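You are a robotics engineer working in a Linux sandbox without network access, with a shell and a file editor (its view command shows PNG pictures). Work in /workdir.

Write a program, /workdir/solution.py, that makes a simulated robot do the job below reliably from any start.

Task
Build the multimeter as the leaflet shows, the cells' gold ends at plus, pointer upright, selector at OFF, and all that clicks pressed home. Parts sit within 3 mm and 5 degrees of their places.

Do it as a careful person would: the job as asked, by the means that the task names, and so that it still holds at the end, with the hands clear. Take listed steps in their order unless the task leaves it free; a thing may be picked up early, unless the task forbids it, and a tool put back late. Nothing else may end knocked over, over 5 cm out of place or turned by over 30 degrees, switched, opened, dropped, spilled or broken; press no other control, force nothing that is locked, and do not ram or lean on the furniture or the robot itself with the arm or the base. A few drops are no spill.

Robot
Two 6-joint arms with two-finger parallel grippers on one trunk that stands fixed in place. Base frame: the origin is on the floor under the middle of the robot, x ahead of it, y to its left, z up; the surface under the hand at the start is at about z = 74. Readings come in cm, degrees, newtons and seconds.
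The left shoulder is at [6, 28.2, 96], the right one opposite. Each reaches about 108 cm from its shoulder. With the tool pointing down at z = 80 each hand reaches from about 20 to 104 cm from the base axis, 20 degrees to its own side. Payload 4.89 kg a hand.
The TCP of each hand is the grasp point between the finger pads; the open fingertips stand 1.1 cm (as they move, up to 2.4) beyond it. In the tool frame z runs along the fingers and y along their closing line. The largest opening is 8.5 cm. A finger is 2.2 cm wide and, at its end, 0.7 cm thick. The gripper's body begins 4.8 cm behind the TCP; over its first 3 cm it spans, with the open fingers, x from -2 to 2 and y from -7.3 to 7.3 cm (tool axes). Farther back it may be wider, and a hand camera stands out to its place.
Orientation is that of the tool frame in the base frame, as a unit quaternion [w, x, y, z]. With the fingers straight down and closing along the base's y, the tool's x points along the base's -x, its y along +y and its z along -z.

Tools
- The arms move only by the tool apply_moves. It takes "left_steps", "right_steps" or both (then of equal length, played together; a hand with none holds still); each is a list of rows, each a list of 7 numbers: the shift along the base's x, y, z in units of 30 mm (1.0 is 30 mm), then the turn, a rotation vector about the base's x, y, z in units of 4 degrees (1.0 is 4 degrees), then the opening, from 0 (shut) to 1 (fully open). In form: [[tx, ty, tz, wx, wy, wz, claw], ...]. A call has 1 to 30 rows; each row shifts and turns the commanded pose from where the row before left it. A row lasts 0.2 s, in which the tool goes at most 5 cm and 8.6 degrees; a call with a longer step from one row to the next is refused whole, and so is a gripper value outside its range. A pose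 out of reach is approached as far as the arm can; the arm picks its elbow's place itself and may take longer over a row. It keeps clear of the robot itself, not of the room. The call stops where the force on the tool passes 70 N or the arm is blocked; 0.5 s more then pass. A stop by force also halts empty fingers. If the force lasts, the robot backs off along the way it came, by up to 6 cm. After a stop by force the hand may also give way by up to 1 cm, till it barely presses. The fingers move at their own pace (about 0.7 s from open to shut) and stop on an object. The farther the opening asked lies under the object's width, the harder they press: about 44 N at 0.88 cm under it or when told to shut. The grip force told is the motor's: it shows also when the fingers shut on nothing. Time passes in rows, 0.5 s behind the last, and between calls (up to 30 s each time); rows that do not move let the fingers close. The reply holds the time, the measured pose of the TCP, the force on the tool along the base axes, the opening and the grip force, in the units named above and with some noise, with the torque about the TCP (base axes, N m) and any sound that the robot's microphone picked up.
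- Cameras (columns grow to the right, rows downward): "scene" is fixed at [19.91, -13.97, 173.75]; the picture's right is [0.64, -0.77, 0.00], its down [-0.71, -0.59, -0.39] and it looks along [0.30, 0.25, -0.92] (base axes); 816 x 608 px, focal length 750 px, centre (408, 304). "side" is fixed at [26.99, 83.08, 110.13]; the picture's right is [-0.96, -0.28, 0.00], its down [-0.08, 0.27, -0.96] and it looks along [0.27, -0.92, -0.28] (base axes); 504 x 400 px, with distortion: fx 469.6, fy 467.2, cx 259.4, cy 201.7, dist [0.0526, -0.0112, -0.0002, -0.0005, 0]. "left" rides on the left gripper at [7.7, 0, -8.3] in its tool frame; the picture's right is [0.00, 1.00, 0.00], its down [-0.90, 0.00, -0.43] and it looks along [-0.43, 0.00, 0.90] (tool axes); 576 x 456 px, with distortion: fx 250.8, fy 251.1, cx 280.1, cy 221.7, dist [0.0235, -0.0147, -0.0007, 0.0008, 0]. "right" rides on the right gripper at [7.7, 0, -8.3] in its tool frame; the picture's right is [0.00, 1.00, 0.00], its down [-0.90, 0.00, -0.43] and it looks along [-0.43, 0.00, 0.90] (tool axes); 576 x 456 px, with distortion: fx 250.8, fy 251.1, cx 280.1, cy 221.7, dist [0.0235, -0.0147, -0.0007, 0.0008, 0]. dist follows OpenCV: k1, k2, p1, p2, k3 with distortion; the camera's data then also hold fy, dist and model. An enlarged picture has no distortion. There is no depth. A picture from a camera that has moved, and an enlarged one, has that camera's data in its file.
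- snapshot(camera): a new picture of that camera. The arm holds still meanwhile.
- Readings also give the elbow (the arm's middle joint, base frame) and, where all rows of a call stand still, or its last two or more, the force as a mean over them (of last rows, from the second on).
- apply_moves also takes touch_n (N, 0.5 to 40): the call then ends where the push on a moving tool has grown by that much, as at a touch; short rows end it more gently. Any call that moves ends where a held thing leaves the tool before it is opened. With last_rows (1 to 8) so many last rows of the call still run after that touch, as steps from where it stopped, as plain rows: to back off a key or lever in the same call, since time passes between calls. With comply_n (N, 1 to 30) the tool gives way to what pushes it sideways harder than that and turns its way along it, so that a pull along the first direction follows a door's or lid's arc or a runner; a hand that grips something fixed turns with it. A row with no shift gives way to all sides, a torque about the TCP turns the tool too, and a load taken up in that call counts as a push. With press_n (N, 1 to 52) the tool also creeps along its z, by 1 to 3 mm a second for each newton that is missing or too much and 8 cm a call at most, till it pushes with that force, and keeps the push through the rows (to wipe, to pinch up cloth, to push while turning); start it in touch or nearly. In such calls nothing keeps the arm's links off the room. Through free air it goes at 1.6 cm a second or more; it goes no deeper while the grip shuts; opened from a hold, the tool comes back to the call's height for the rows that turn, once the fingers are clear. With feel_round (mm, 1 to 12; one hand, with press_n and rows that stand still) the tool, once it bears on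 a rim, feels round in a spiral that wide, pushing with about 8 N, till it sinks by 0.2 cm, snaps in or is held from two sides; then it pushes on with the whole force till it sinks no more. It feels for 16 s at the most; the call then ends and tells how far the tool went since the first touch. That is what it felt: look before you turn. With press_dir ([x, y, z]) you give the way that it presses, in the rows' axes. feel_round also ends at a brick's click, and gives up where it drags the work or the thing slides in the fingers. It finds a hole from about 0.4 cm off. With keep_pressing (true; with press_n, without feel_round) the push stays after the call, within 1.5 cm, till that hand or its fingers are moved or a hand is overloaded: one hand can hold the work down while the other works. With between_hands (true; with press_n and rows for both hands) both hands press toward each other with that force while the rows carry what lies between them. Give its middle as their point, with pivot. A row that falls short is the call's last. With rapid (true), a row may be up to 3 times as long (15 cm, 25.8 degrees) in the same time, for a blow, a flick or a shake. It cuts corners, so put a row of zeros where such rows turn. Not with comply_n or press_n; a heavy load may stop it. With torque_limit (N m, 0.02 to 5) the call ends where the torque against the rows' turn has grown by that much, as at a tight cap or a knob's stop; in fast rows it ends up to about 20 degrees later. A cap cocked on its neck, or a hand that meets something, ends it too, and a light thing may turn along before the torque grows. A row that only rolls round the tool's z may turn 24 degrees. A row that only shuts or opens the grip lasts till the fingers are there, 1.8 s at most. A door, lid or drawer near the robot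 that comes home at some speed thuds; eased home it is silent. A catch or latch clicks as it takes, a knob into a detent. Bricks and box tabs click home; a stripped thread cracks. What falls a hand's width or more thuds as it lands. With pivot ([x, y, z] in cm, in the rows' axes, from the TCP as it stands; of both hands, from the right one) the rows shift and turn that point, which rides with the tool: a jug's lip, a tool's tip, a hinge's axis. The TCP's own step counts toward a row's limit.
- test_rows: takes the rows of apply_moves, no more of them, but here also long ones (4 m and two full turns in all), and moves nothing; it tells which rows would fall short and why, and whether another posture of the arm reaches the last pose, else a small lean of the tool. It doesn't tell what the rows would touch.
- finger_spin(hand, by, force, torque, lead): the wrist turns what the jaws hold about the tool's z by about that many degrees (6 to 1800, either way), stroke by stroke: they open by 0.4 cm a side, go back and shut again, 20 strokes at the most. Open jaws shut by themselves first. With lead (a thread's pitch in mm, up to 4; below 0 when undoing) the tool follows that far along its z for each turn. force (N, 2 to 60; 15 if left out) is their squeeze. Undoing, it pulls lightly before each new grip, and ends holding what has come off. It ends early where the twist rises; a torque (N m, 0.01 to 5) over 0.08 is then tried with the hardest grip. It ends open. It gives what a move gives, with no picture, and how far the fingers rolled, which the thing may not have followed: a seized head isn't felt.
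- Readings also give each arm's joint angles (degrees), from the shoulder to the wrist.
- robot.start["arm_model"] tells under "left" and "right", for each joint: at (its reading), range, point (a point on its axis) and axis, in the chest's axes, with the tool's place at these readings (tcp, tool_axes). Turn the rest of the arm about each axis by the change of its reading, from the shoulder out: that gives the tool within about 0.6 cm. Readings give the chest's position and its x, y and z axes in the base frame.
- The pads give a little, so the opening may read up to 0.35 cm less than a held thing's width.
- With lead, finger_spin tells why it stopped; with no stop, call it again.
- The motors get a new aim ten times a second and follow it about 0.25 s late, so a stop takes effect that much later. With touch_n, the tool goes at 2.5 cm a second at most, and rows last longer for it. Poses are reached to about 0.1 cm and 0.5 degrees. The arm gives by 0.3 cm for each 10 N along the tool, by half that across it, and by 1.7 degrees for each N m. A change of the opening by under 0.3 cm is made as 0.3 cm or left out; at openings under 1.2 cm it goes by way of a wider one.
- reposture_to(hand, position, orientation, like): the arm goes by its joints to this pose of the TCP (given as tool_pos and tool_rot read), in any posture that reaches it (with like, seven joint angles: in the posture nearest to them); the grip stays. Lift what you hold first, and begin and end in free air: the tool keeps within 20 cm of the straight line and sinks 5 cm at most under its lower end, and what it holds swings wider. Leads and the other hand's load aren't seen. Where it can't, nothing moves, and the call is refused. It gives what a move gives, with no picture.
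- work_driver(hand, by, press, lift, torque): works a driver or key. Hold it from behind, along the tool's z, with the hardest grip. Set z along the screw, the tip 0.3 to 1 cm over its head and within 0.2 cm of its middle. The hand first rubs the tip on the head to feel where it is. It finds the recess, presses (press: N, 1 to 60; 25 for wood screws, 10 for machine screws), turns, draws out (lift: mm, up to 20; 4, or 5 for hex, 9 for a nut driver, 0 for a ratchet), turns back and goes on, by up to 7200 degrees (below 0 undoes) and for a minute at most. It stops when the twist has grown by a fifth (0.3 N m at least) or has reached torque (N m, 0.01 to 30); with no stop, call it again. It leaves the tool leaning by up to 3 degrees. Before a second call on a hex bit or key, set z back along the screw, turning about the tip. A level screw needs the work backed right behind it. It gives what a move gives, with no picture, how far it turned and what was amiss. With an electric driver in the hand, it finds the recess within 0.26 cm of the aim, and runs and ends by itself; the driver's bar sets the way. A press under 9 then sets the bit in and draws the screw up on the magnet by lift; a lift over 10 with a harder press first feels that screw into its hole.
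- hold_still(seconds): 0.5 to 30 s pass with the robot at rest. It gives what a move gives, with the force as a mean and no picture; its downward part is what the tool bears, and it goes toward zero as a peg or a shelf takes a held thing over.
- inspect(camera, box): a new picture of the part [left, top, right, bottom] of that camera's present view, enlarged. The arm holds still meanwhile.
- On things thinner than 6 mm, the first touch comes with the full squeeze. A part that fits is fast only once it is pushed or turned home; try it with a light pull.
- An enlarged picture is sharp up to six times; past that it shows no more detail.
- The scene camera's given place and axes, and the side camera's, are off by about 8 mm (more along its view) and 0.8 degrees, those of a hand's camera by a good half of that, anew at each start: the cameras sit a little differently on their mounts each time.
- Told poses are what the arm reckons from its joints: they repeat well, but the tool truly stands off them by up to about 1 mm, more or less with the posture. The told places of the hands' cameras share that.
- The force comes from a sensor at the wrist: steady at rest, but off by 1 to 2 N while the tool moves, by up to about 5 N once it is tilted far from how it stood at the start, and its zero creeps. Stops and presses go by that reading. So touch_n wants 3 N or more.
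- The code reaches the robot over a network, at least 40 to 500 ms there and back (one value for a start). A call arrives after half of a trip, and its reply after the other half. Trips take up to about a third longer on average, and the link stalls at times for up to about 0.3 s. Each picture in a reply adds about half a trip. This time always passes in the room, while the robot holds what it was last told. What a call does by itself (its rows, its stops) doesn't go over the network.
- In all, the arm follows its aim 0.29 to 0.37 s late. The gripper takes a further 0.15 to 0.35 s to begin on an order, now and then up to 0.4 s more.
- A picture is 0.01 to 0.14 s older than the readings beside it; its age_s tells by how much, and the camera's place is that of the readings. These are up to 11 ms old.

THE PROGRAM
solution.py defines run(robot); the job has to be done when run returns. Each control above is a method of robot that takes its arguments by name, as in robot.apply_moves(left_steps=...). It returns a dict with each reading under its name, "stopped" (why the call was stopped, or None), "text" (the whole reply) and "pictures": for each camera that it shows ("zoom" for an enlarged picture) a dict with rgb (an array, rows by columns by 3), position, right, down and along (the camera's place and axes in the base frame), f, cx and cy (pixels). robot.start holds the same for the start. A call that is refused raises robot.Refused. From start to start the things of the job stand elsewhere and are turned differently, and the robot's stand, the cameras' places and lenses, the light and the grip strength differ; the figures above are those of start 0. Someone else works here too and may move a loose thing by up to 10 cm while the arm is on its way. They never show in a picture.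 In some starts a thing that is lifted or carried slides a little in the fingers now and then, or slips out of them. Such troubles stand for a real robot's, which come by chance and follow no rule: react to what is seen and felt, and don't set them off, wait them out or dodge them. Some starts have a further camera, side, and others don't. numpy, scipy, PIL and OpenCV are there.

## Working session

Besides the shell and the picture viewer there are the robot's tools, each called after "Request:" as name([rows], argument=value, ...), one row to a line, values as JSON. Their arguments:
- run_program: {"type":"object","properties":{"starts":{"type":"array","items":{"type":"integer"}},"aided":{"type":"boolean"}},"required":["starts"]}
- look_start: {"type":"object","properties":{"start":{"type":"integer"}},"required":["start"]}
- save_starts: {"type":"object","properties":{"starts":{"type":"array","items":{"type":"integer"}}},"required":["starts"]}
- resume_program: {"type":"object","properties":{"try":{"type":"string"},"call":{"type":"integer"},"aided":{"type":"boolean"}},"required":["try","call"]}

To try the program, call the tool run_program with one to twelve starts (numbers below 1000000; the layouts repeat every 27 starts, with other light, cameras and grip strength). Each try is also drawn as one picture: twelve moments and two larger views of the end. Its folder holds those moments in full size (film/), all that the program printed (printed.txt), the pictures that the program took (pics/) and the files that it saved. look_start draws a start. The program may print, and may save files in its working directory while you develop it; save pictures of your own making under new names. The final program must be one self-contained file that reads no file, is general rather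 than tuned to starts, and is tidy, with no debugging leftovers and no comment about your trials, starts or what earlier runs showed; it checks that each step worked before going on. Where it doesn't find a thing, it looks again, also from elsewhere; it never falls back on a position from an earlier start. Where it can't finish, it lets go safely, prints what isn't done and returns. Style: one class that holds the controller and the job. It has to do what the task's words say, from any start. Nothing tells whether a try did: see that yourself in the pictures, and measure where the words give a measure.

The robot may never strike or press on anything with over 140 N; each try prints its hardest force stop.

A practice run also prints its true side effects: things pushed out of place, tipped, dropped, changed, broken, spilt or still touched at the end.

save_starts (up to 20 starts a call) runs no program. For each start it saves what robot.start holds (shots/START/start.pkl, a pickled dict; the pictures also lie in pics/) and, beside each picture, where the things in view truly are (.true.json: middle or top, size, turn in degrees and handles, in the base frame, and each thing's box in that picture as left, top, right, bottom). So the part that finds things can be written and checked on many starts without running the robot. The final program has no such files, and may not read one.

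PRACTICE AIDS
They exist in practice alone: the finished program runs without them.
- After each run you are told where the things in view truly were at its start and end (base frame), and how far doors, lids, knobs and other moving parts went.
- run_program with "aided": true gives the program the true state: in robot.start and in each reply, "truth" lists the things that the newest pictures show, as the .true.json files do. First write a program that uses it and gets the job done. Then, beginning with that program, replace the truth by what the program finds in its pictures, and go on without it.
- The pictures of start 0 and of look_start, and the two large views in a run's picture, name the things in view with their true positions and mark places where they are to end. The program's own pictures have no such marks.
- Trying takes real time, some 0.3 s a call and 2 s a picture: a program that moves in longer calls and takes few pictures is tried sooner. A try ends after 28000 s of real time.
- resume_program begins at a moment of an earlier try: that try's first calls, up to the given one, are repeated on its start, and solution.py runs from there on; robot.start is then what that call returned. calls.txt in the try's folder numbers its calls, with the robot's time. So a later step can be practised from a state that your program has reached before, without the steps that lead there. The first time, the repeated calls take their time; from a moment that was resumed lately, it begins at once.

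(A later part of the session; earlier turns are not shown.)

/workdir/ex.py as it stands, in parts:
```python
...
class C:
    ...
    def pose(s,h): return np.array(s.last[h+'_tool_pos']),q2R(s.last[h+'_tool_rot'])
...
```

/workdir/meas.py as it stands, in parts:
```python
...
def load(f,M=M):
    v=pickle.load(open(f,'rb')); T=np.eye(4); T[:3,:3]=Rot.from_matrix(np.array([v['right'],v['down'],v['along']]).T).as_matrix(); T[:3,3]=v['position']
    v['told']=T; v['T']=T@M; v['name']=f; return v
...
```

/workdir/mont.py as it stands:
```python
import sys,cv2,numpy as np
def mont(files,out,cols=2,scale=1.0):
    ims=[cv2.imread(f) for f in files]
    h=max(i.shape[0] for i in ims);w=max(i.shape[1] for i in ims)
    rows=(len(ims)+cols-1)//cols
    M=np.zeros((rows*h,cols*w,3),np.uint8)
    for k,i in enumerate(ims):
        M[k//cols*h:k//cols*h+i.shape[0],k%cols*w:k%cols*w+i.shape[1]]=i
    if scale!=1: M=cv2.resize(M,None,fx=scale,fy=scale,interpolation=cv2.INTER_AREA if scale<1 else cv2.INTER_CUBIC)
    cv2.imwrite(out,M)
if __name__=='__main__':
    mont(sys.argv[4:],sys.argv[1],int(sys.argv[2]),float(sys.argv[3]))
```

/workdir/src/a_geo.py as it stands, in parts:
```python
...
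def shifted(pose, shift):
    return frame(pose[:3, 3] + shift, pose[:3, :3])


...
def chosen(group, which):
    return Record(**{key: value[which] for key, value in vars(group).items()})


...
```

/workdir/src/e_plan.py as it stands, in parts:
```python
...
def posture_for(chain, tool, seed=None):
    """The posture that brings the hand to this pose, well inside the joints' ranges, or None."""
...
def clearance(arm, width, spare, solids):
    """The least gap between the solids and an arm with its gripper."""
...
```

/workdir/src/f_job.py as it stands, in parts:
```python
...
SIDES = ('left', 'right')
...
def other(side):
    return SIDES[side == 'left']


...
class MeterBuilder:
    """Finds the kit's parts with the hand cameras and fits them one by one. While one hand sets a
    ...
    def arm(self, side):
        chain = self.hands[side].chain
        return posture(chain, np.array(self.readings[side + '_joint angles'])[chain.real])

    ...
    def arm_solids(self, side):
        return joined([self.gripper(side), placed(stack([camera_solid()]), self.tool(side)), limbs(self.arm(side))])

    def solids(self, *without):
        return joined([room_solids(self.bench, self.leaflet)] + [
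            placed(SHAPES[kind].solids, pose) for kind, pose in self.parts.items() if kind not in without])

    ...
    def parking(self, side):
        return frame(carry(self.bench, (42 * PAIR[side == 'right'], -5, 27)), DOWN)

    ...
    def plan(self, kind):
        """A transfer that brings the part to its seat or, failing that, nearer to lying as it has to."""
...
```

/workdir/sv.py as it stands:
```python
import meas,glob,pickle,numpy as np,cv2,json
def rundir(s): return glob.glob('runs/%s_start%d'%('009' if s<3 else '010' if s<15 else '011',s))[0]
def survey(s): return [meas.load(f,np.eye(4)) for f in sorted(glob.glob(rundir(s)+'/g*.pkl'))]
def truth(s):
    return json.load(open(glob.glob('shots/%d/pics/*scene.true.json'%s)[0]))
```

View /workdir/runs/018_start10/film.png

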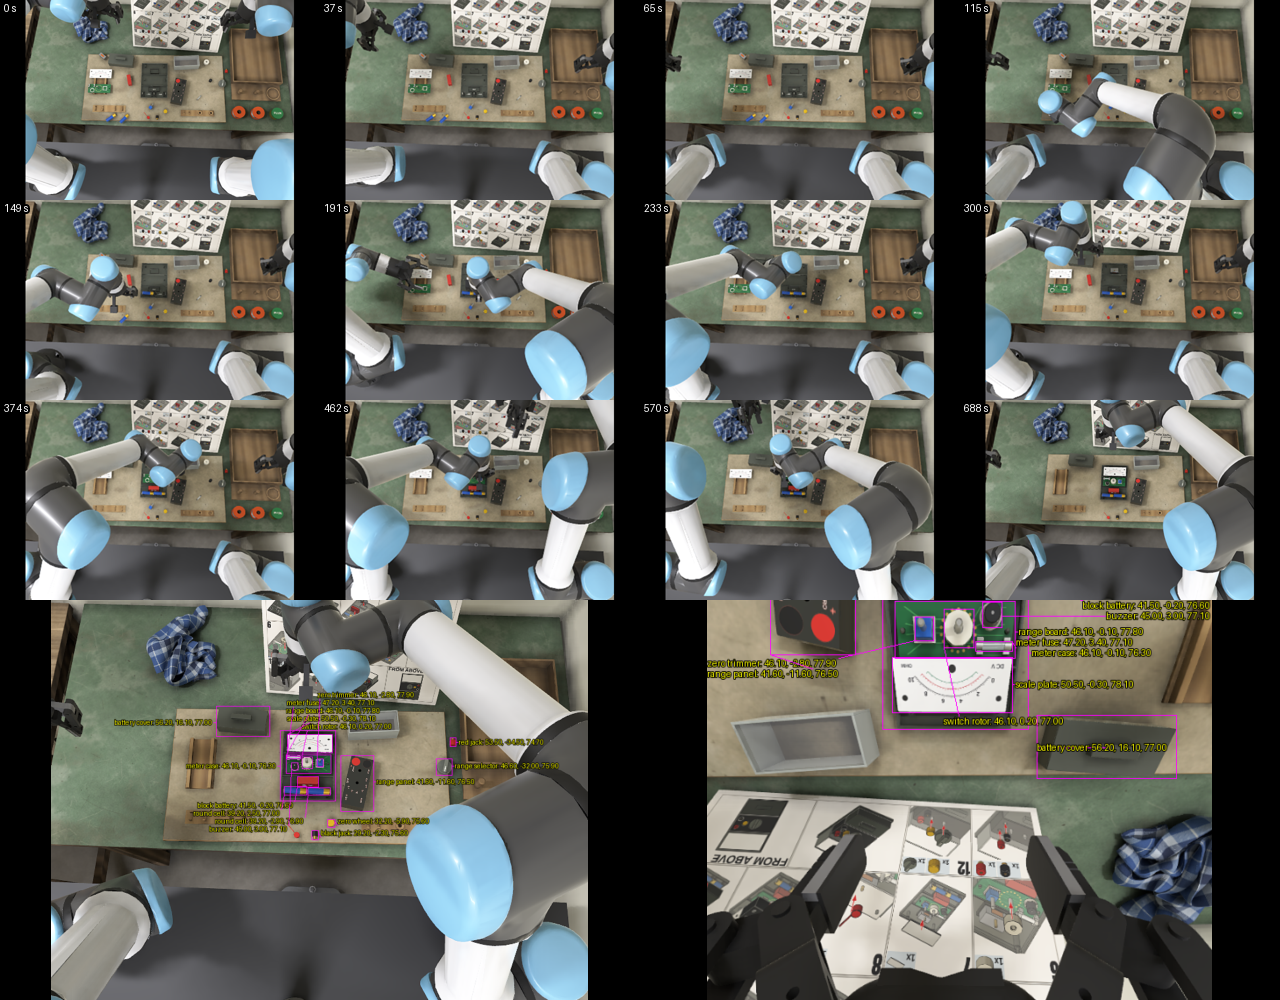

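```bash
cd /workdir && cut -c1-200 runs/018_start10/log.txt | sed -n '/===== fuse/,$p' | sed 's/; the commanded pose.*//' | grep -v "^ \|Trace" | head -80; echo; cut -c1-200 runs/018_start3/log.txt | sed 's/; the commanded pose.*//' | grep -v "^ \|Trace"| sed -n '/ready/,$p' | grep -v "truth [^f]"; echo; cut -c1-200 runs/018_start14/log.txt | sed 's/; the commanded pose.*//' | grep -v "^ \|Trace" | sed -n '/ready/,$p'
```

```text
#243 ===== fuse t 520.8 cpu 61
#246   close fuse moved [ 0.03 -0.07  0.01] tilt 95
#246   plan S1.7 right lean 5/0 gap 0.09/0.15 w3.16 tip [ 0.1 -0.1  0. ]
#248   fit pick [[-0.   -0.01  0.05] [ 0.08 -0.06  0.05] m0.74 n210] cam [ 0. -0. -0.][0.01 0.01 0.  ]
#250      {'touch_n': 5} ('r', [39.55, -20.96, 77.56], 'F', [0.5, -0.4, 0.3], 'w', 4.32, 0.0) 
#251       ('r', [39.55, -20.96, 77.57], 'F', [0.3, -0.4, 0.4], 'w', 3.2, 17.5) 
#256   fit sight [[-0.02  0.    0.02] [ 0.11  0.09 -0.05] m0.86 n1117] [[-0.04 -0.08  0.05] [-0.   -0.06 -1.77] m0.77 n190] cam [0.03 0.02 0.04][-0.25  0.13 -0.01]
#259   fit sight [[ 0.01  0.02 -0.02] [0.08 0.06 0.01] m0.72 n1134] [[0.02 0.01 0.01] [ 0.02  0.03 -0.28] m0.80 n193] cam [ 0.01  0.01 -0.03][0.06 0.06 0.01]
#262   fit sight [[-0.01  0.03  0.02] [ 0.02 -0.01  0.04] m0.87 n1082] [[0.   0.01 0.01] [ 0.08  0.14 -0.33] m0.79 n193] cam [0.03 0.02 0.03][-0.25  0.08 -0.02]
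#265   fit sight [[-0.01 -0.03  0.  ] [0. 0. 0.] m0.87 n1080] [[-0.05 -0.   -0.01] [ 0.12  0.21 -0.25] m0.83 n189] cam [0.04 0.01 0.04][-0.26  0.1  -0.01]
#267      {'touch_n': 5} ('r', [48.59, 3.47, 79.88], 'F', [1.0, 0.0, -0.2], 'w', 3.2, 17.8) ["stopped in row 7 (right hand): TOUCH
#268      {'touch_n': 5} ('r', [48.6, 3.47, 79.87], 'F', [0.5, -0.4, 0.6], 'w', 3.2, 18.1) ["stopped in row 4 (right hand): TOUCH
#268   before push [-0.02  0.02  0.36] [ 0.   -0.   -0.05]
#269      {'press_n': 8, 'press_dir': [0, 0, -1]} ('r', [48.6, 3.51, 79.8], 'F', [-0.7, -1.8, 7.2], 'w', 3.2, 17.9) 
#270      {'press_n': 16, 'press_dir': [0, 0, -1]} ('r', [48.59, 3.53, 79.48], 'F', [-1.8, 0.0, 14.0], 'w', 3.2, 17.6) ['heard: snap']
#271      {'press_n': 28, 'press_dir': [0, 0, -1]} ('r', [48.67, 3.56, 78.78], 'F', [-2.1, -3.7, 25.9], 'w', 3.2, 19.5) 
#272       ('r', [48.67, 3.56, 78.79], 'F', [0.9, 0.3, 0.1], 'w', 3.6, 0.0) 
#275   fit sight [[-0.01 -0.    0.  ] [-0.03 -0.01 -0.03] m0.83 n1052] [[-0.06  0.08 -0.06] [ 0.    0.92 -0.42] m0.90 n59] cam [0.03 0.   0.06][-0.25  0.09  0.07]
#275   result fuse [-0.16  0.17 -0.79] [-0.    0.94 -0.55]
#275   truth fuse err [ 0.13  0.17 -0.61] tilt 89 vs 0 in case [-3.41  1.26  2.12]
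#275 ===== rotor t 574.3 cpu 66
#278   close rotor moved [ 0.06 -0.07  0.02] tilt 0
#278   plan S0.1 right lean 0/0 gap 0.31/0.30 w2.46 tip [ 0.   -0.    0.31]
#280   fit pick [[ 0.09 -0.01  0.07] [ 1.95 -1.18  0.03] m0.87 n182] cam [-0.02 -0.02 -0.01][ 0.08 -0.06 -0.03]
#282      {'touch_n': 5} ('r', [57.3, -24.71, 77.67], 'F', [-0.1, 0.1, 0.4], 'w', 3.64, 0.1) 
#283       ('r', [57.3, -24.72, 77.66], 'F', [0.0, -0.6, 0.3], 'w', 2.48, 17.7) 
#288   fit sight [[-0.03 -0.04  0.12] [ 0.04 -0.07 -0.17] m0.76 n1463] [[-0.03 -0.04  0.04] [ 0.11 -0.1   0.  ] m0.79 n151] cam [ 0.06 -0.01  0.08][-0.09  0.05  0.19]
#290      {'touch_n': 5} ('r', [47.28, 0.32, 82.02], 'F', [1.1, -0.2, 0.2], 'w', 2.48, 16.7) ["stopped in row 3 (right hand): TOUCH
#291      {'touch_n': 5} ('r', [47.29, 0.32, 82.02], 'F', [0.8, -0.2, -0.8], 'w', 2.48, 17.7) ["stopped in row 2 (right hand): TOUCH
#291   before push [0.04 0.13 2.72] [ 0.12 -0.38  0.  ]
#292      {'press_n': 8, 'press_dir': [0, 0, -1]} ('r', [47.24, 0.32, 80.68], 'F', [0.8, 0.1, -0.2], 'w', 2.48, 17.4) 
#293      {'press_n': 16, 'press_dir': [0, 0, -1]} ('r', [47.27, 0.39, 78.87], 'F', [-2.5, -2.6, 13.2], 'w', 2.48, 19.2) 
#294      {'press_n': 28, 'press_dir': [0, 0, -1]} ('r', [47.29, 0.4, 78.84], 'F', [-5.0, -2.5, 27.4], 'w', 2.48, 20.0) 
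#295       ('r', [47.29, 0.4, 78.86], 'F', [0.4, -0.6, 0.7], 'w', 2.79, 0.1) 
#298   fit sight [[0.08 0.03 0.12] [-0.09 -0.16 -0.09] m0.69 n1385] [[-0.12  0.03  0.15] [-0.06  1.17 -0.01] m0.49 n97] cam [ 0.04 -0.07  0.05][-0.01  0.05  0.1 ]
#298   result rotor [-0.23  0.1  -0.38] [ 0.03  1.26 -0.01]
#298   truth rotor err [-0.02  0.23  0.01] tilt 1 vs 0 in case [-0.26  0.15  1.78]
#298 ===== scale t 620.5 cpu 68
#301   close scale moved [0.  0.1 0.1] tilt 0
#301   plan S0.1 left lean 0/0 gap 0.68/0.21 w4.40 tip [-0.   -0.   -0.24]
#303   fit pick [[-0.02  0.04 -0.03] [ 0.1   0.78 -0.03] m0.99 n501] cam [0.01 0.01 0.02][-0.07  0.04  0.03]
#305      {'touch_n': 5} ('l', [49.28, 25.47, 78.12], 'F', [0.2, -0.3, 0.5], 'w', 5.64, 0.1) 
#306       ('l', [49.28, 25.47, 78.13], 'F', [0.0, -0.1, 0.4], 'w', 4.39, 18.0) 
#311   fit sight [[ 0.16  0.01 -0.11] [0.01 0.03 0.39] m0.50 n1155] [[ 0.02 -0.03 -0.03] [0.2  0.52 0.19] m0.99 n407] cam [-0.03  0.03  0.05][-0.19  0.03  0.01]
#314   fit sight [[ 0.09 -0.01 -0.  ] [ 0.   -0.    0.26] m0.22 n112] [[ 0.02 -0.01  0.02] [-0.   -0.03 -0.03] m0.99 n448] cam [0.01 0.07 0.02][-0.17 -0.04 -0.02]
#317   fit sight [[ 0. -0.  0.] [ 0. -0. -0.] m0.00 n0] [[-0.02  0.02 -0.02] [-0.06  0.05  0.02] m0.95 n421] cam [0.01 0.06 0.02][-0.17 -0.   -0.01]
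#320   fit sight [[-0.  0. -0.] [0. 0. 0.] m0.00 n0] [[-0.   -0.   -0.01] [-0.01  0.04  0.  ] m0.72 n15] cam [ 0. -0. -0.][0.01 0.02 0.01]
#321       ('l', [50.43, -0.24, 79.84], 'F', [-0.1, -0.4, 0.7], 'w', 4.39, 20.9) ['stops so far: 1, the hardest at 78 N', 'stopped in row 7 (left hand): the force on the tool passed its limit at 78 N 
#321   TROUBLE stopped in row 7 (left hand): the force on the tool passed its limit at 78 N (the readings are from after the stop)
#322       ('l', [50.46, -0.23, 79.88], 'F', [-0.2, -0.4, 0.3], 'w', 4.84, 0.1) ['stops so far: 1, the hardest at 78 N']
#323       ('l', [50.45, -0.2, 82.22], 'F', [-0.2, -0.2, 0.1], 'w', 4.84, 0.0) ['stops so far: 1, the hardest at 78 N']
#324       ('l', [50.46, -0.21, 85.26], 'F', [-0.3, -0.3, 0.0], 'w', 4.84, 0.0) ['stops so far: 1, the hardest at 78 N']
#325       ('r', [50.36, -23.63, 91.97], 'F', [-0.8, -0.6, -0.7], 'w', 8.52, 0.0) ['stops so far: 1, the hardest at 78 N']
#326       ('l', [41.22, 41.8, 101.95], 'F', [-0.6, -0.4, 0.7], 'w', 4.84, 0.1) ['stops so far: 1, the hardest at 78 N']
#327       ('r', [58.06, -0.43, 89.71], 'F', [1.2, -1.3, 0.4], 'w', 8.52, 0.0) ['stops so far: 1, the hardest at 78 N']
#328   TROUBLE the scale is not where it was look_closely
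#329       ('l', [41.22, 41.79, 104.99], 'F', [-0.1, -0.4, 0.3], 'w', 4.84, 0.0) ['stops so far: 1, the hardest at 78 N']
#330       ('r', [58.04, -0.44, 92.73], 'F', [0.5, -1.0, 0.0], 'w', 8.52, 0.0) ['stops so far: 1, the hardest at 78 N']
#331       ('l', [41.13, 41.89, 101.93], 'F', [-0.1, -0.4, 0.6], 'w', 4.84, 0.0) ['stops so far: 1, the hardest at 78 N']
#332       ('r', [58.15, -0.32, 89.84], 'F', [0.5, -0.8, 0.7], 'w', 8.52, 0.0) ['stops so far: 1, the hardest at 78 N']
#333   TROUBLE the scale is not where it was look_closely
#334       ('l', [41.1, 41.86, 104.99], 'F', [-0.2, -0.4, -0.2], 'w', 4.84, 0.0) ['stops so far: 1, the hardest at 78 N']
#335       ('r', [58.15, -0.31, 92.85], 'F', [0.4, -0.1, 0.0], 'w', 8.52, 0.0) ['stops so far: 1, the hardest at 78 N']
RuntimeError: the scale is not where it was


#30 ready; bench [44.05  4.07 74.92] missing []
#30   truth first_cell err [-0.03  0.03  0.86] tilt 107 vs 0 in case [ -9.29 -16.16   0.9 ]
#30   truth fuse err [-0.11 -0.03  0.  ] tilt 79 vs 0 in case [  3.81 -18.26   0.49]
#30 ===== first_cell t 67.3 cpu 40
#32   close first_cell moved [-0.01 -0.06 -0.79] tilt 90
#32   plan S0.8 right lean 0/0 gap 0.39/0.15 w1.45 tip [-0.35  0.   -0.05]
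#36   fit pick [[-0.05 -0.02  0.13] [ 0.54 -0.67  0.07] m0.90 n288] cam [ 0.02 -0.01 -0.01][0.05 0.06 0.03]
#38      {'touch_n': 5} ('r', [27.83, 13.25, 77.81], 'F', [-0.5, 0.0, 0.5], 'w', 2.69, 0.1) 
#39       ('r', [27.82, 13.24, 77.82], 'F', [-0.5, -0.3, 0.4], 'w', 1.39, 19.0) 
#44   fit sight [[ 0.   -0.04 -0.02] [-0.06 -0.04 -0.07] m0.71 n476] [[ 0.03 -0.03 -0.04] [ 0.   -0.24 -0.34] m0.95 n170] cam [0.01 0.   0.01][-0.02 -0.1   0.02]
#47   fit sight [[ 0.01 -0.01 -0.01] [-0.06 -0.07 -0.04] m0.72 n473] [[ 0.   -0.05  0.01] [ 0.   -0.16  0.25] m0.90 n191] cam [ 0.01 -0.    0.  ][-0.02 -0.1   0.05]
#49      {'touch_n': 5} ('r', [37.24, 6.68, 79.12], 'F', [0.2, 0.2, -0.2], 'w', 1.39, 19.2) ["stopped in row 6 (right hand): TOUCH
#50      {'touch_n': 5} ('r', [37.24, 6.68, 79.12], 'F', [-0.1, -0.1, 0.6], 'w', 1.39, 18.9) ["stopped in row 5 (right hand): TOUCH
#50   before push [-0.02  0.    0.98] [ 0.    0.18 -0.14]
#51      {'press_n': 8, 'press_dir': [0, 0, -1]} ('r', [37.25, 6.68, 78.86], 'F', [-0.4, -0.3, 3.1], 'w', 1.39, 19.5) 
#52      {'press_n': 16, 'press_dir': [0, 0, -1]} ('r', [37.25, 6.7, 78.61], 'F', [-2.7, -2.9, 14.4], 'w', 1.39, 19.4) ['heard: snap']
#53      {'press_n': 28, 'press_dir': [0, 0, -1]} ('r', [37.26, 6.77, 78.28], 'F', [-3.3, -4.4, 26.1], 'w', 1.39, 17.9) 
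#54       ('r', [37.25, 6.75, 78.31], 'F', [-0.9, -0.7, 1.3], 'w', 1.8, 0.1) 
#57   fit sight [[ 0.06 -0.    0.03] [-0.03 -0.01  0.5 ] m0.80 n414] [[ 0.02 -0.    0.25] [0.   0.14 0.23] m0.93 n263] cam [ 0.01 -0.01  0.05][-0.15 -0.03 -0.01]
#57   result first_cell [-0.21  0.06  0.36] [ 0.    0.17 -0.49]
#57   truth first_cell err [-0.    0.1   0.07] tilt 90 vs 2 in case [-2.81 -6.79  1.66]
#57 ===== second_cell t 150.2 cpu 48
#60   close second_cell moved [0.02 0.05 0.05] tilt 90
#60   plan S1.4 left lean 30/30 gap 0.27/0.21 w1.45 tip [ 0.11 -0.   -0.11]
#62   fit pick [[-0.    0.01  0.  ] [-0.13  0.07  0.06] m0.96 n272] cam [0. 0. 0.][-0.01  0.   -0.  ]
#64      {'touch_n': 5} ('l', [21.33, 19.56, 76.91], 'F', [-1.0, -0.5, -1.1], 'w', 2.64, 0.0) 
#65       ('l', [21.33, 19.57, 76.91], 'F', [-0.7, -0.4, -1.0], 'w', 1.39, 19.0) 
#67       ('l', [21.37, 19.55, 86.55], 'F', [-0.4, -0.5, -1.5], 'w', 1.0, 0.1) ['heard: thud', 'stopped in row 4 (left hand): the held thing left the tool']
#67   TROUBLE stopped in row 4 (left hand): the held thing left the tool
#68       ('l', [21.37, 19.55, 86.55], 'F', [-0.4, -0.5, -1.8], 'w', 1.8, 0.0) 
#74   TROUBLE the second_cell is not where it was look_closely
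#79   TROUBLE the second_cell is not where it was look_closely
RuntimeError: the second_cell is not where it was


#30 ready; bench [44.07 -0.93 74.94] missing []
#30   truth case err [ 0.09 -0.22  0.08] tilt 0 vs 0 in case [0.22 0.09 1.36]
#30   truth battery err [-0.03  0.09 -0.08] tilt 0 vs 0 in case [10.31  4.49  1.25]
#30   truth rotor err [0.09 0.03 0.1 ] tilt 0 vs 0 in case [-31.29   9.27   0.57]
#30   truth scale err [-0.02  0.06  0.01] tilt 0 vs 0 in case [25.72 -2.6   1.35]
#30   truth first_cell err [0.08 0.14 0.49] tilt 102 vs 0 in case [19.81 15.    1.04]
#30   truth second_cell err [-0.02  0.09  0.07] tilt 90 vs 0 in case [ 8.3  16.39  0.65]
#30   truth cover err [0.   0.07 0.02] tilt 0 vs 0 in case [16.22 -9.4   2.06]
#30   truth board err [-0.04  0.07  0.03] tilt 0 vs 0 in case [25.71  4.8   2.85]
#30   truth fuse err [0.07 0.06 0.5 ] tilt 74 vs 0 in case [-32.29   0.17   0.28]
#30   truth buzzer err [-0.03  0.12  0.02] tilt 180 vs 0 in case [ 0.11 11.19  0.66]
#30   truth trimmer err [-0.16 -0.05  0.22] tilt 108 vs 90 in case [-22.98 -11.33   0.68]
#30   truth panel err [0.08 0.02 0.1 ] tilt 0 vs 0 in case [-17.89   3.78   1.57]
#30   truth selector err [0.07 0.03 0.1 ] tilt 0 vs 0 in case [-27.19   0.27   0.98]
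#30   truth wheel err [ 0.09  0.03 -0.01] tilt 0 vs 0 in case [-21.7   20.87  -0.24]
#30   truth red_jack err [ 0.07 -0.09  0.03] tilt 90 vs 90 in case [-9.99 14.68  0.66]
#30   truth black_jack err [0.09 0.01 0.04] tilt 90 vs 90 in case [-13.7   17.88   0.66]
#30 ===== first_cell t 65.8 cpu 40
#32   close first_cell moved [ 0.   -0.17 -0.  ] tilt 94
#32   plan S1.2 right lean 19/10 gap 0.22/0.15 w1.45 tip [-0.16  0.   -0.08]
#33   TROUBLE no free way for the right hand pick
#38   close first_cell moved [-0.02  0.01 -0.  ] tilt 94
#38   plan S1.2 right lean 19/10 gap 0.22/0.15 w1.45 tip [-0.16  0.   -0.08]
#39   TROUBLE no free way for the right hand pick
#44   close first_cell moved [-0.    0.01 -0.01] tilt 94
#44   plan S1.2 right lean 19/10 gap 0.22/0.15 w1.45 tip [-0.16  0.   -0.08]
#45   TROUBLE no free way for the right hand pick
RuntimeError: no free way for the right hand
```

```bash
cd /workdir && python3 -c "
import json,glob
t=json.load(open(glob.glob('shots/10/pics/*scene.true.json')[0]))
print(t.keys()); 
for x in t['things']: print({k:v for k,v in x.items() if k!='box'})
" | cut -c1-250 | head -20; ls runs/018_start10/*.jpg | wc -l; python3 mont.py v/a.png 1 1.0 runs/018_start10/0046_first_cell_sight.jpg runs/018_start10/0056_first_cell_sight.jpg runs/018_start3/0057_first_cell_sight.jpg; cat dims.py | head -70; cat lib.py
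```

```text
dict_keys(['time_s', 'things'])
{'name': 'meter case', 'centre': [47.1, -0.1, 76.3], 'size': [12.4, 17.1, 2.9], 'yaw': -89.0, 'tilt': 0, 'foot_top_z': [74.9, 77.8]}
{'name': 'block battery', 'centre': [46.4, 11.6, 76.2], 'size': [4.8, 1.7, 2.6], 'yaw': 13.0, 'tilt': 0, 'foot_top_z': [74.9, 77.5]}
{'name': 'switch rotor', 'centre': [57.3, -24.8, 75.5], 'size': [2.5, 2.5, 1.2], 'yaw': 48.0, 'tilt': 0, 'foot_top_z': [74.9, 76.1]}
{'name': 'scale plate', 'centre': [49.2, 25.4, 76.3], 'size': [10.4, 4.4, 0.2], 'yaw': -89.0, 'tilt': 0, 'foot_top_z': [76.2, 76.4]}
{'name': 'round cell', 'centre': [28.5, 18.6, 75.6], 'size': [5.0, 1.4, 1.4], 'yaw': -52.0, 'tilt': 0, 'foot_top_z': [74.9, 76.3]}
{'name': 'round cell', 'centre': [28.2, 12.6, 75.6], 'size': [5.0, 1.4, 1.4], 'yaw': -42.0, 'tilt': 0, 'foot_top_z': [74.9, 76.3]}
{'name': 'battery cover', 'centre': [56.2, 16.1, 77.0], 'size': [11.7, 5.2, 4.3], 'yaw': -94.0, 'tilt': 0, 'foot_top_z': [74.9, 79.2]}
{'name': 'range board', 'centre': [41.8, 25.3, 77.8], 'size': [10.4, 4.2, 3.3], 'yaw': -89.0, 'tilt': 0, 'foot_top_z': [76.2, 79.5]}
{'name': 'meter fuse', 'centre': [39.4, -21.2, 75.2], 'size': [3.2, 0.6, 0.6], 'yaw': 137.0, 'tilt': 0, 'foot_top_z': [74.9, 75.5]}
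{'name': 'buzzer', 'centre': [47.9, -26.6, 75.6], 'size': [1.4, 1.4, 1.4], 'yaw': 14.0, 'tilt': 0, 'foot_top_z': [74.9, 76.3]}
{'name': 'zero trimmer', 'centre': [34.5, 0.6, 75.6], 'size': [1.4, 1.4, 3.0], 'yaw': -30.0, 'tilt': 90, 'foot_top_z': [74.9, 76.3]}
{'name': 'range panel', 'centre': [41.6, -11.6, 76.5], 'size': [11.7, 5.2, 3.2], 'yaw': -11.0, 'tilt': 0, 'foot_top_z': [74.9, 78.1]}
{'name': 'range selector', 'centre': [46.6, -32.0, 75.9], 'size': [3.4, 3.4, 2.1], 'yaw': 78.0, 'tilt': 0, 'foot_top_z': [74.9, 77.0]}
{'name': 'zero wheel', 'centre': [32.2, -5.9, 75.6], 'size': [1.7, 1.7, 1.4], 'yaw': -59.0, 'tilt': 0, 'foot_top_z': [74.9, 76.3]}
{'name': 'red jack', 'centre': [53.5, -34.5, 74.7], 'size': [1.4, 1.4, 1.9], 'yaw': -2.0, 'tilt': 90, 'foot_top_z': [74.0, 75.4]}
{'name': 'black jack', 'centre': [29.2, -2.2, 75.6], 'size': [1.4, 1.4, 1.9], 'yaw': -177.0, 'tilt': 90, 'foot_top_z': [74.9, 76.3]}
57
import sys; sys.path.insert(0,'.')
exec(open('src/a_geo.py').read()); exec(open('src/c_fit.py').read())
import meas
def views(pat):
    V=[]
    for v in meas.L(pat):
        V.append(Record(pose=v['T'],focal=v['f'],centre=np.array([v['cx'],v['cy']]),image=cv2.GaussianBlur(v['rgb'].astype('f4'),(0,0),.8),rgb=v['rgb'],key=tuple(np.round(v['position'],0)),name=v['name']))
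    return V
def draw(v,seen,off=None,d=None,gain=1.):
    im=np.clip(v.rgb[...,::-1]*gain,0,255).astype('u1').copy()
    for k,p in enumerate(pixels(v,seen.points)): cv2.circle(im,(int(p[0]*8),int(p[1]*8)),8,(0,0,255) if off is None or abs(off[k])>.025 or d[k]<.1 else (0,255,0),-1,cv2.LINE_AA,3)
    return im
def pfit(build,par,pose,V,step=.15,wins=(.2,.15,.1,.07,.05,.04,.04,.03,.03),fixed=(),camfree=True,out=None,gain=1.,screens=None,show=None):
    names=[n for n in par if n not in fixed]; keys=sorted({v.key for v in V}); par=dict(par)
    for it,w in enumerate(wins):
        sol=build(Record(**par)); m=shape(sol,step); rows=[];offs=[];wts=[];ims=[]
        G=stack(sol); dG=[stack(build(Record(**{**par,n:par[n]+1e-3}))) for n in names]
        for v in V:
            s=outline(m,pose,v,screens)
            if len(s.points)<3: continue
            o,d,px=edge_offsets(v,s,w); ims.append(draw(v,s,o,d,gain))
            J=np.zeros((len(o),6+len(names)+6*len(keys))); J[:,:3]=s.across; J[:,3:6]=np.cross(s.points-pose[:3,3],s.across)
            q=carry(inverse(pose),s.points); g=np.abs(gaps(G,q)); 
            loc=(q[None]-G.centre[:,None])@G.axes; ov=np.abs(loc)-G.half[:,None]; ov[G.round,:,0]=np.hypot(loc[G.round,:,0],loc[G.round,:,1])-G.half[G.round,:1]; ov[G.round,:,1]=-9
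            sec=np.sort(ov,2)[...,1]; own=(g+.02*np.where(G.round[:,None],np.minimum(np.abs(sec),.2),np.abs(sec))+(G.tone[:,None]!=s.tone[None])).argmin(0); l=loc[own,np.arange(len(q))]/G.half[own]
            if it>=1:
              for k,H in enumerate(dG):
                q2=H.centre[own]+np.einsum('nij,nj->ni',H.axes[own],l*H.half[own]); J[:,6+k]=np.sum(((q2-q)/1e-3)@pose[:3,:3].T*s.across,1)
            k=6+len(names)+6*keys.index(v.key); J[:,k:k+3]=-s.across; J[:,k+3:k+6]=-np.cross(s.points-pose[:3,3],s.across)
            rows.append(J);offs.append(o);wts.append(d)
        rows=np.vstack(rows);offs=np.concatenate(offs);wts=np.concatenate(wts)
        st=np.diag(np.r_[np.ones(6)*.1,np.ones(len(names))*30,np.tile(np.r_[[1/.01**2]*3,[1/.0005**2]*3],len(keys))*(1 if camfree else 1e4)])
        x=robust_solve(rows,offs,wts,max(w/3,.012),st,np.zeros(len(st)))
        pose=nudged(pose,x[:6],pose[:3,3])
        for k,n in enumerate(names): par[n]+=x[6+k]
        for v in V:
            k=6+len(names)+6*keys.index(v.key); v.pose=nudged(v.pose,x[k:k+6],pose[:3,3])
    print('pose',pose[:3,3],rotation_vector(pose[:3,:3]),'inl',np.average(np.abs(offs)<.02,weights=wts).round(2),'med',np.median(np.abs(offs[wts>.3])).round(4))
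    print({n:round(float(par[n]),3) for n in par})
    if out:
        if show: ims=[ims[i] for i in show]
        ims=[cv2.resize(i,(576,454)) for i in ims]; ims+=[ims[0]*0]*(-len(ims)%3); cv2.imwrite(out,np.vstack([np.hstack(ims[i:i+3]) for i in range(0,len(ims),3)]))
    return par,pose
import glob,pickle,json,time,sys
for f in sorted(glob.glob('/workdir/src/[a-f]_*.py')): exec(compile(open(f).read(),f,'exec'))
np.set_printoptions(precision=3,suppress=True,linewidth=170)
from sv import rundir,truth
def mkview(f,mount=np.eye(4)):
    v=pickle.load(open(f,'rb')); told=frame(v['position'],Rotation.from_matrix(np.array([v['right'],v['down'],v['along']]).T).as_matrix())
    tool=frame(*v['tool']); w=v.get('width') or 8.53
    return Record(pose=told@mount,focal=v['f'],centre=np.array([v['cx'],v['cy']]),image=cv2.GaussianBlur(v['rgb'].astype('f4'),(0,0),.8),rgb=v['rgb'],hand=placed(stack(gripper_solids(w)),tool),tool=tool,width=w)
def draw(v,items,gain=1.,im=None,screens=None):
    if im is None: im=np.clip(v.image[...,::-1]*gain,0,255).astype('u1').copy()
    for m,T in items:
        s=outline(m,T,v,screens)
        if len(s.points)<3: continue
        o,d,px=edge_offsets(v,s,.04)
        for k,p in enumerate(pixels(v,s.points)): cv2.circle(im,(int(p[0]*8),int(p[1]*8)),6,(0,0,255) if abs(o[k])>.025+.6*px or d[k]<.1 else (0,255,0),-1,cv2.LINE_AA,3)
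    return im
def grid(ims,cols,out='/workdir/v/a.png',size=(576,454)):
    ims=[cv2.resize(i,size,interpolation=cv2.INTER_AREA) for i in ims]; ims+=[ims[0]*0]*(-len(ims)%cols); cv2.imwrite(out,np.vstack([np.hstack(ims[i:i+cols]) for i in range(0,len(ims),cols)]))
```

View /workdir/v/a.png

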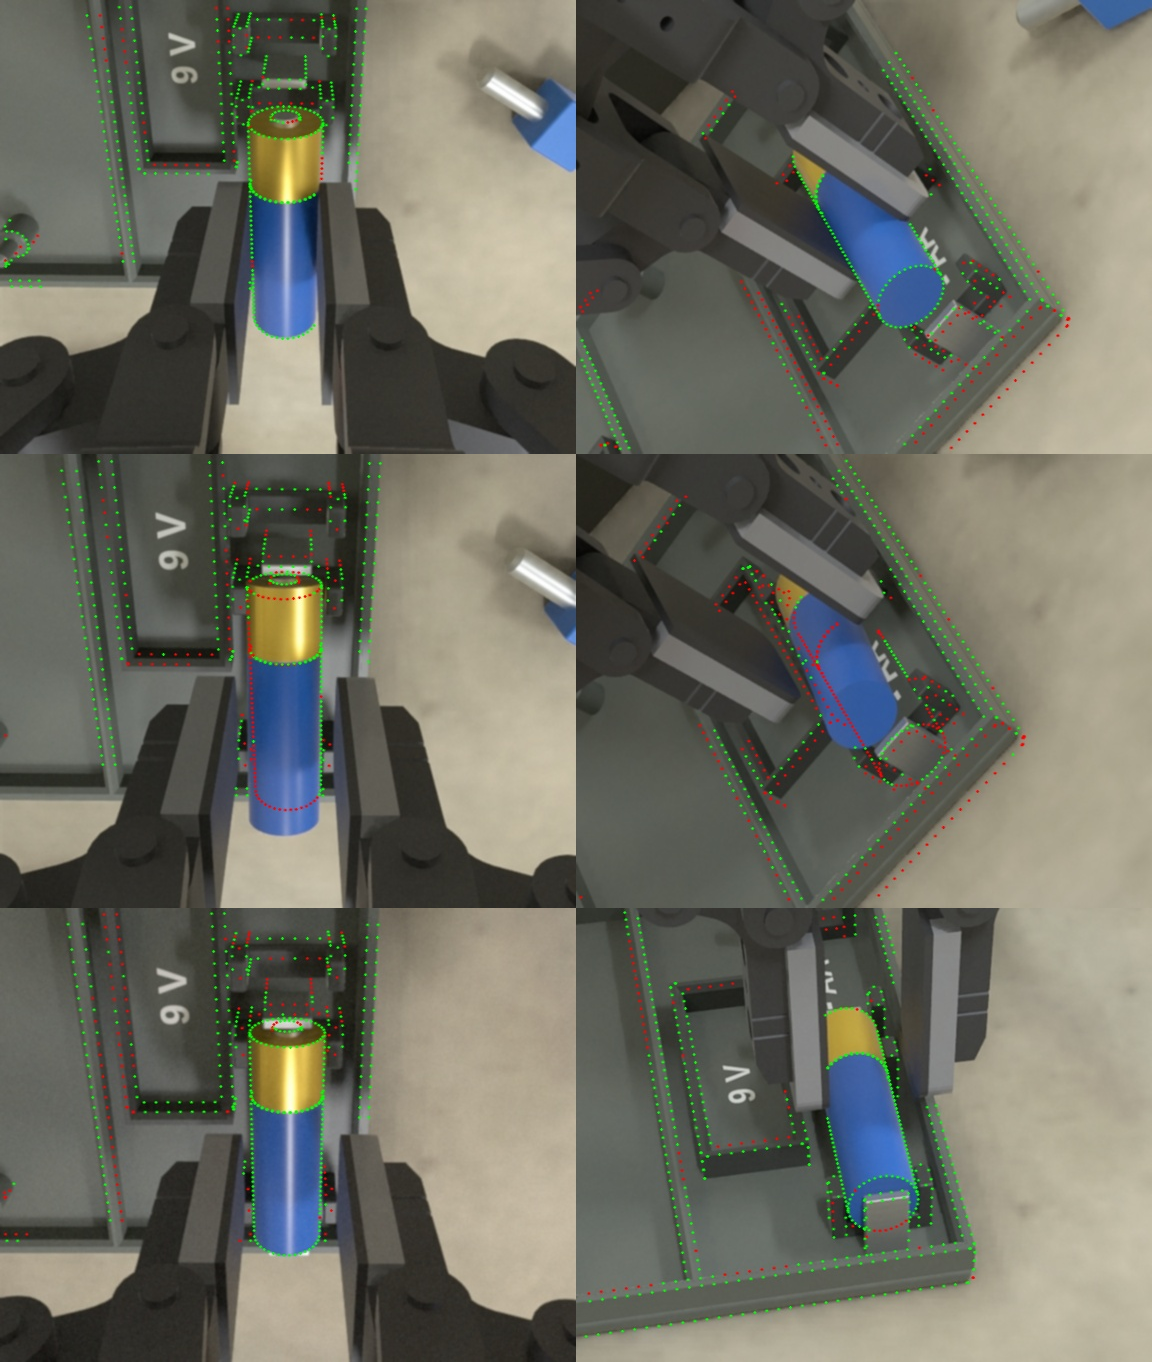

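```bash
cd /workdir && cat > t10.py <<'EOF'
from lib import *
def load(run,n,s):
    start=pickle.load(open('shots/%d/start.pkl'%s,'rb'))
    m=MeterBuilder(Record(start=start)); vars(m).update(pickle.load(open('runs/%s/state_%04d.pkl'%(run,n),'rb'))); return m
def settool(m,side,pose):
    a=posture_for(m.hands[side].chain,pose); r=dict(m.readings); q=Rotation.from_matrix(pose[:3,:3]).as_quat()
    r[side+'_tool_pos']=list(pose[:3,3]); r[side+'_tool_rot']=list(np.roll(q,1)); j=np.array(r[side+'_joint angles'],float); j[m.hands[side].chain.real]=a.angles; r[side+'_joint angles']=list(j); m.readings=r
if __name__=='__main__':
  for run,n,s,k in (('018_start14',30,14,'first_cell'),('018_start3',57,3,'second_cell')):
    m=load(run,n,s)
    for h in SIDES: settool(m,h,m.parking(h))
    p=m.plan(k); print(p.side,p.cost,p.take.arm.angles,p.put.arm.angles)
    S=m.solids(k); S=chosen(S,~S.flat); S2=m.arm_solids(other(p.side))
    for name,st in(('take',p.take),('put',p.put)):
      for dz in (0,2,4,8,12,20):
        a=posture_for(m.hands[p.side].chain,shifted(st.arm.tool,dz*Z))
        print(name,dz,a and (a.angles,clearance(a,p.width,0,S).round(2),clearance(a,p.width,0,S2).round(2)))
    print(m.arm(p.side).angles, m.hands[p.side].chain.limits.T)
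EOF
export OMP_NUM_THREADS=1; python3 t10.py; grep "truth case" runs/018_*/log.txt
```

```text
left 0.9869099182454888 [  8.145   2.293 154.742 155.702  76.159 -16.138] [ 36.907  38.899  91.72  124.605  97.99  -52.778]
take 0 (array([  8.111,   2.295, 154.801, 155.755,  76.19 , -16.174]), np.float64(0.33), np.float64(8.0))
take 2 (array([  8.122,  -3.269, 153.605, 149.003,  76.191, -16.16 ]), np.float32(0.41), np.float64(8.0))
take 4 (array([  8.131,  -8.235, 152.177, 142.615,  76.192, -16.151]), np.float32(0.43), np.float64(8.0))
take 8 (array([  8.138, -16.378, 148.721, 131.02 ,  76.194, -16.143]), np.float32(1.69), np.float64(8.0))
take 12 (array([  8.33 , -22.284, 144.769, 121.266,  76.136, -15.931]), np.float32(4.24), np.float64(8.0))
take 20 (array([  8.135, -29.165, 135.064, 104.575,  76.194, -16.146]), np.float64(4.5), np.float64(8.0))
put 0 (array([ 36.899,  38.89 ,  91.745, 124.667,  98.049, -52.793]), np.float64(0.18), np.float64(8.0))
put 2 (array([ 36.899,  37.178,  91.154, 122.364,  98.049, -52.792]), np.float64(1.68), np.float64(8.0))
put 4 (array([ 36.899,  35.55 ,  90.427, 120.008,  98.049, -52.793]), np.float64(3.62), np.float64(8.0))
put 8 (array([ 36.899,  32.57 ,  88.562, 115.161,  98.049, -52.793]), np.float64(7.0), np.float64(8.0))
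put 12 (array([ 36.782,  29.755,  86.554, 110.436,  97.976, -52.921]), np.float64(8.0), np.float64(8.0))
put 20 (array([ 36.817,  25.915,  79.921,  99.951,  97.973, -52.885]), np.float64(8.0), np.float64(8.0))
[-22.326 -25.277 127.51  102.292  89.997 -22.391] [[-170.  -95.    2.  -66. -170. -175.]
 [ 170.  112.  164.  273.  170.  175.]]
left 1.376549985882702 [ 26.916  11.907 140.558 122.434  90.688  -1.312] [ 23.104  24.746 137.371 175.072  62.482 116.629]
take 0 (array([ 26.917,  11.907, 140.559, 122.434,  90.689,  -1.311]), np.float64(0.24), np.float64(8.0))
take 2 (array([ 27.027,   8.498, 139.811, 118.22 ,  90.613,  -1.216]), np.float64(0.24), np.float64(8.0))
take 4 (array([ 26.99 ,   4.987, 138.738, 113.653,  90.635,  -1.249]), np.float64(0.27), np.float64(8.0))
take 8 (array([ 26.939,  -1.146, 136.087, 104.896,  90.669,  -1.292]), np.float64(0.31), np.float64(8.0))
take 12 (array([ 26.915,  -6.118, 132.827,  96.679,  90.692,  -1.313]), np.float64(0.32), np.float64(8.0))
take 20 (array([ 26.918, -12.896, 124.758,  81.827,  90.702,  -1.311]), np.float64(2.04), np.float64(8.0))
put 0 (array([ 23.083,  24.718, 137.291, 174.845,  62.448, 116.555]), np.float64(0.24), np.float64(8.0))
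put 2 (array([ 23.084,  20.996, 137.053, 170.883,  62.449, 116.555]), np.float64(1.93), np.float64(8.0))
put 4 (array([ 23.147,  17.568, 136.802, 167.237,  62.378, 116.625]), np.float64(3.68), np.float64(8.0))
put 8 (array([ 23.073,  10.723, 135.198, 158.753,  62.44 , 116.545]), np.float64(7.3), np.float64(8.0))
put 12 (array([ 23.073,   4.781, 133.006, 150.611,  62.445, 116.541]), np.float64(8.0), np.float64(8.0))
put 20 (array([ 23.082,  -4.289, 126.783, 135.323,  62.445, 116.551]), np.float64(8.0), np.float64(8.0))
[-30.828 -24.837 127.294 102.418  89.959 -30.873] [[-170.  -95.    2.  -66. -170. -175.]
 [ 170.  112.  164.  273.  170.  175.]]
runs/018_start10/log.txt:#30   truth case err [-0.07  0.16  0.09] tilt 0 vs 0 in case [0.17 0.07 1.35]
runs/018_start14/log.txt:#30   truth case err [ 0.09 -0.22  0.08] tilt 0 vs 0 in case [0.22 0.09 1.36]
runs/018_start3/log.txt:#30   truth case err [-0.04 -0.09 -0.12] tilt 0 vs 0 in case [-0.09  0.04  1.56]
```

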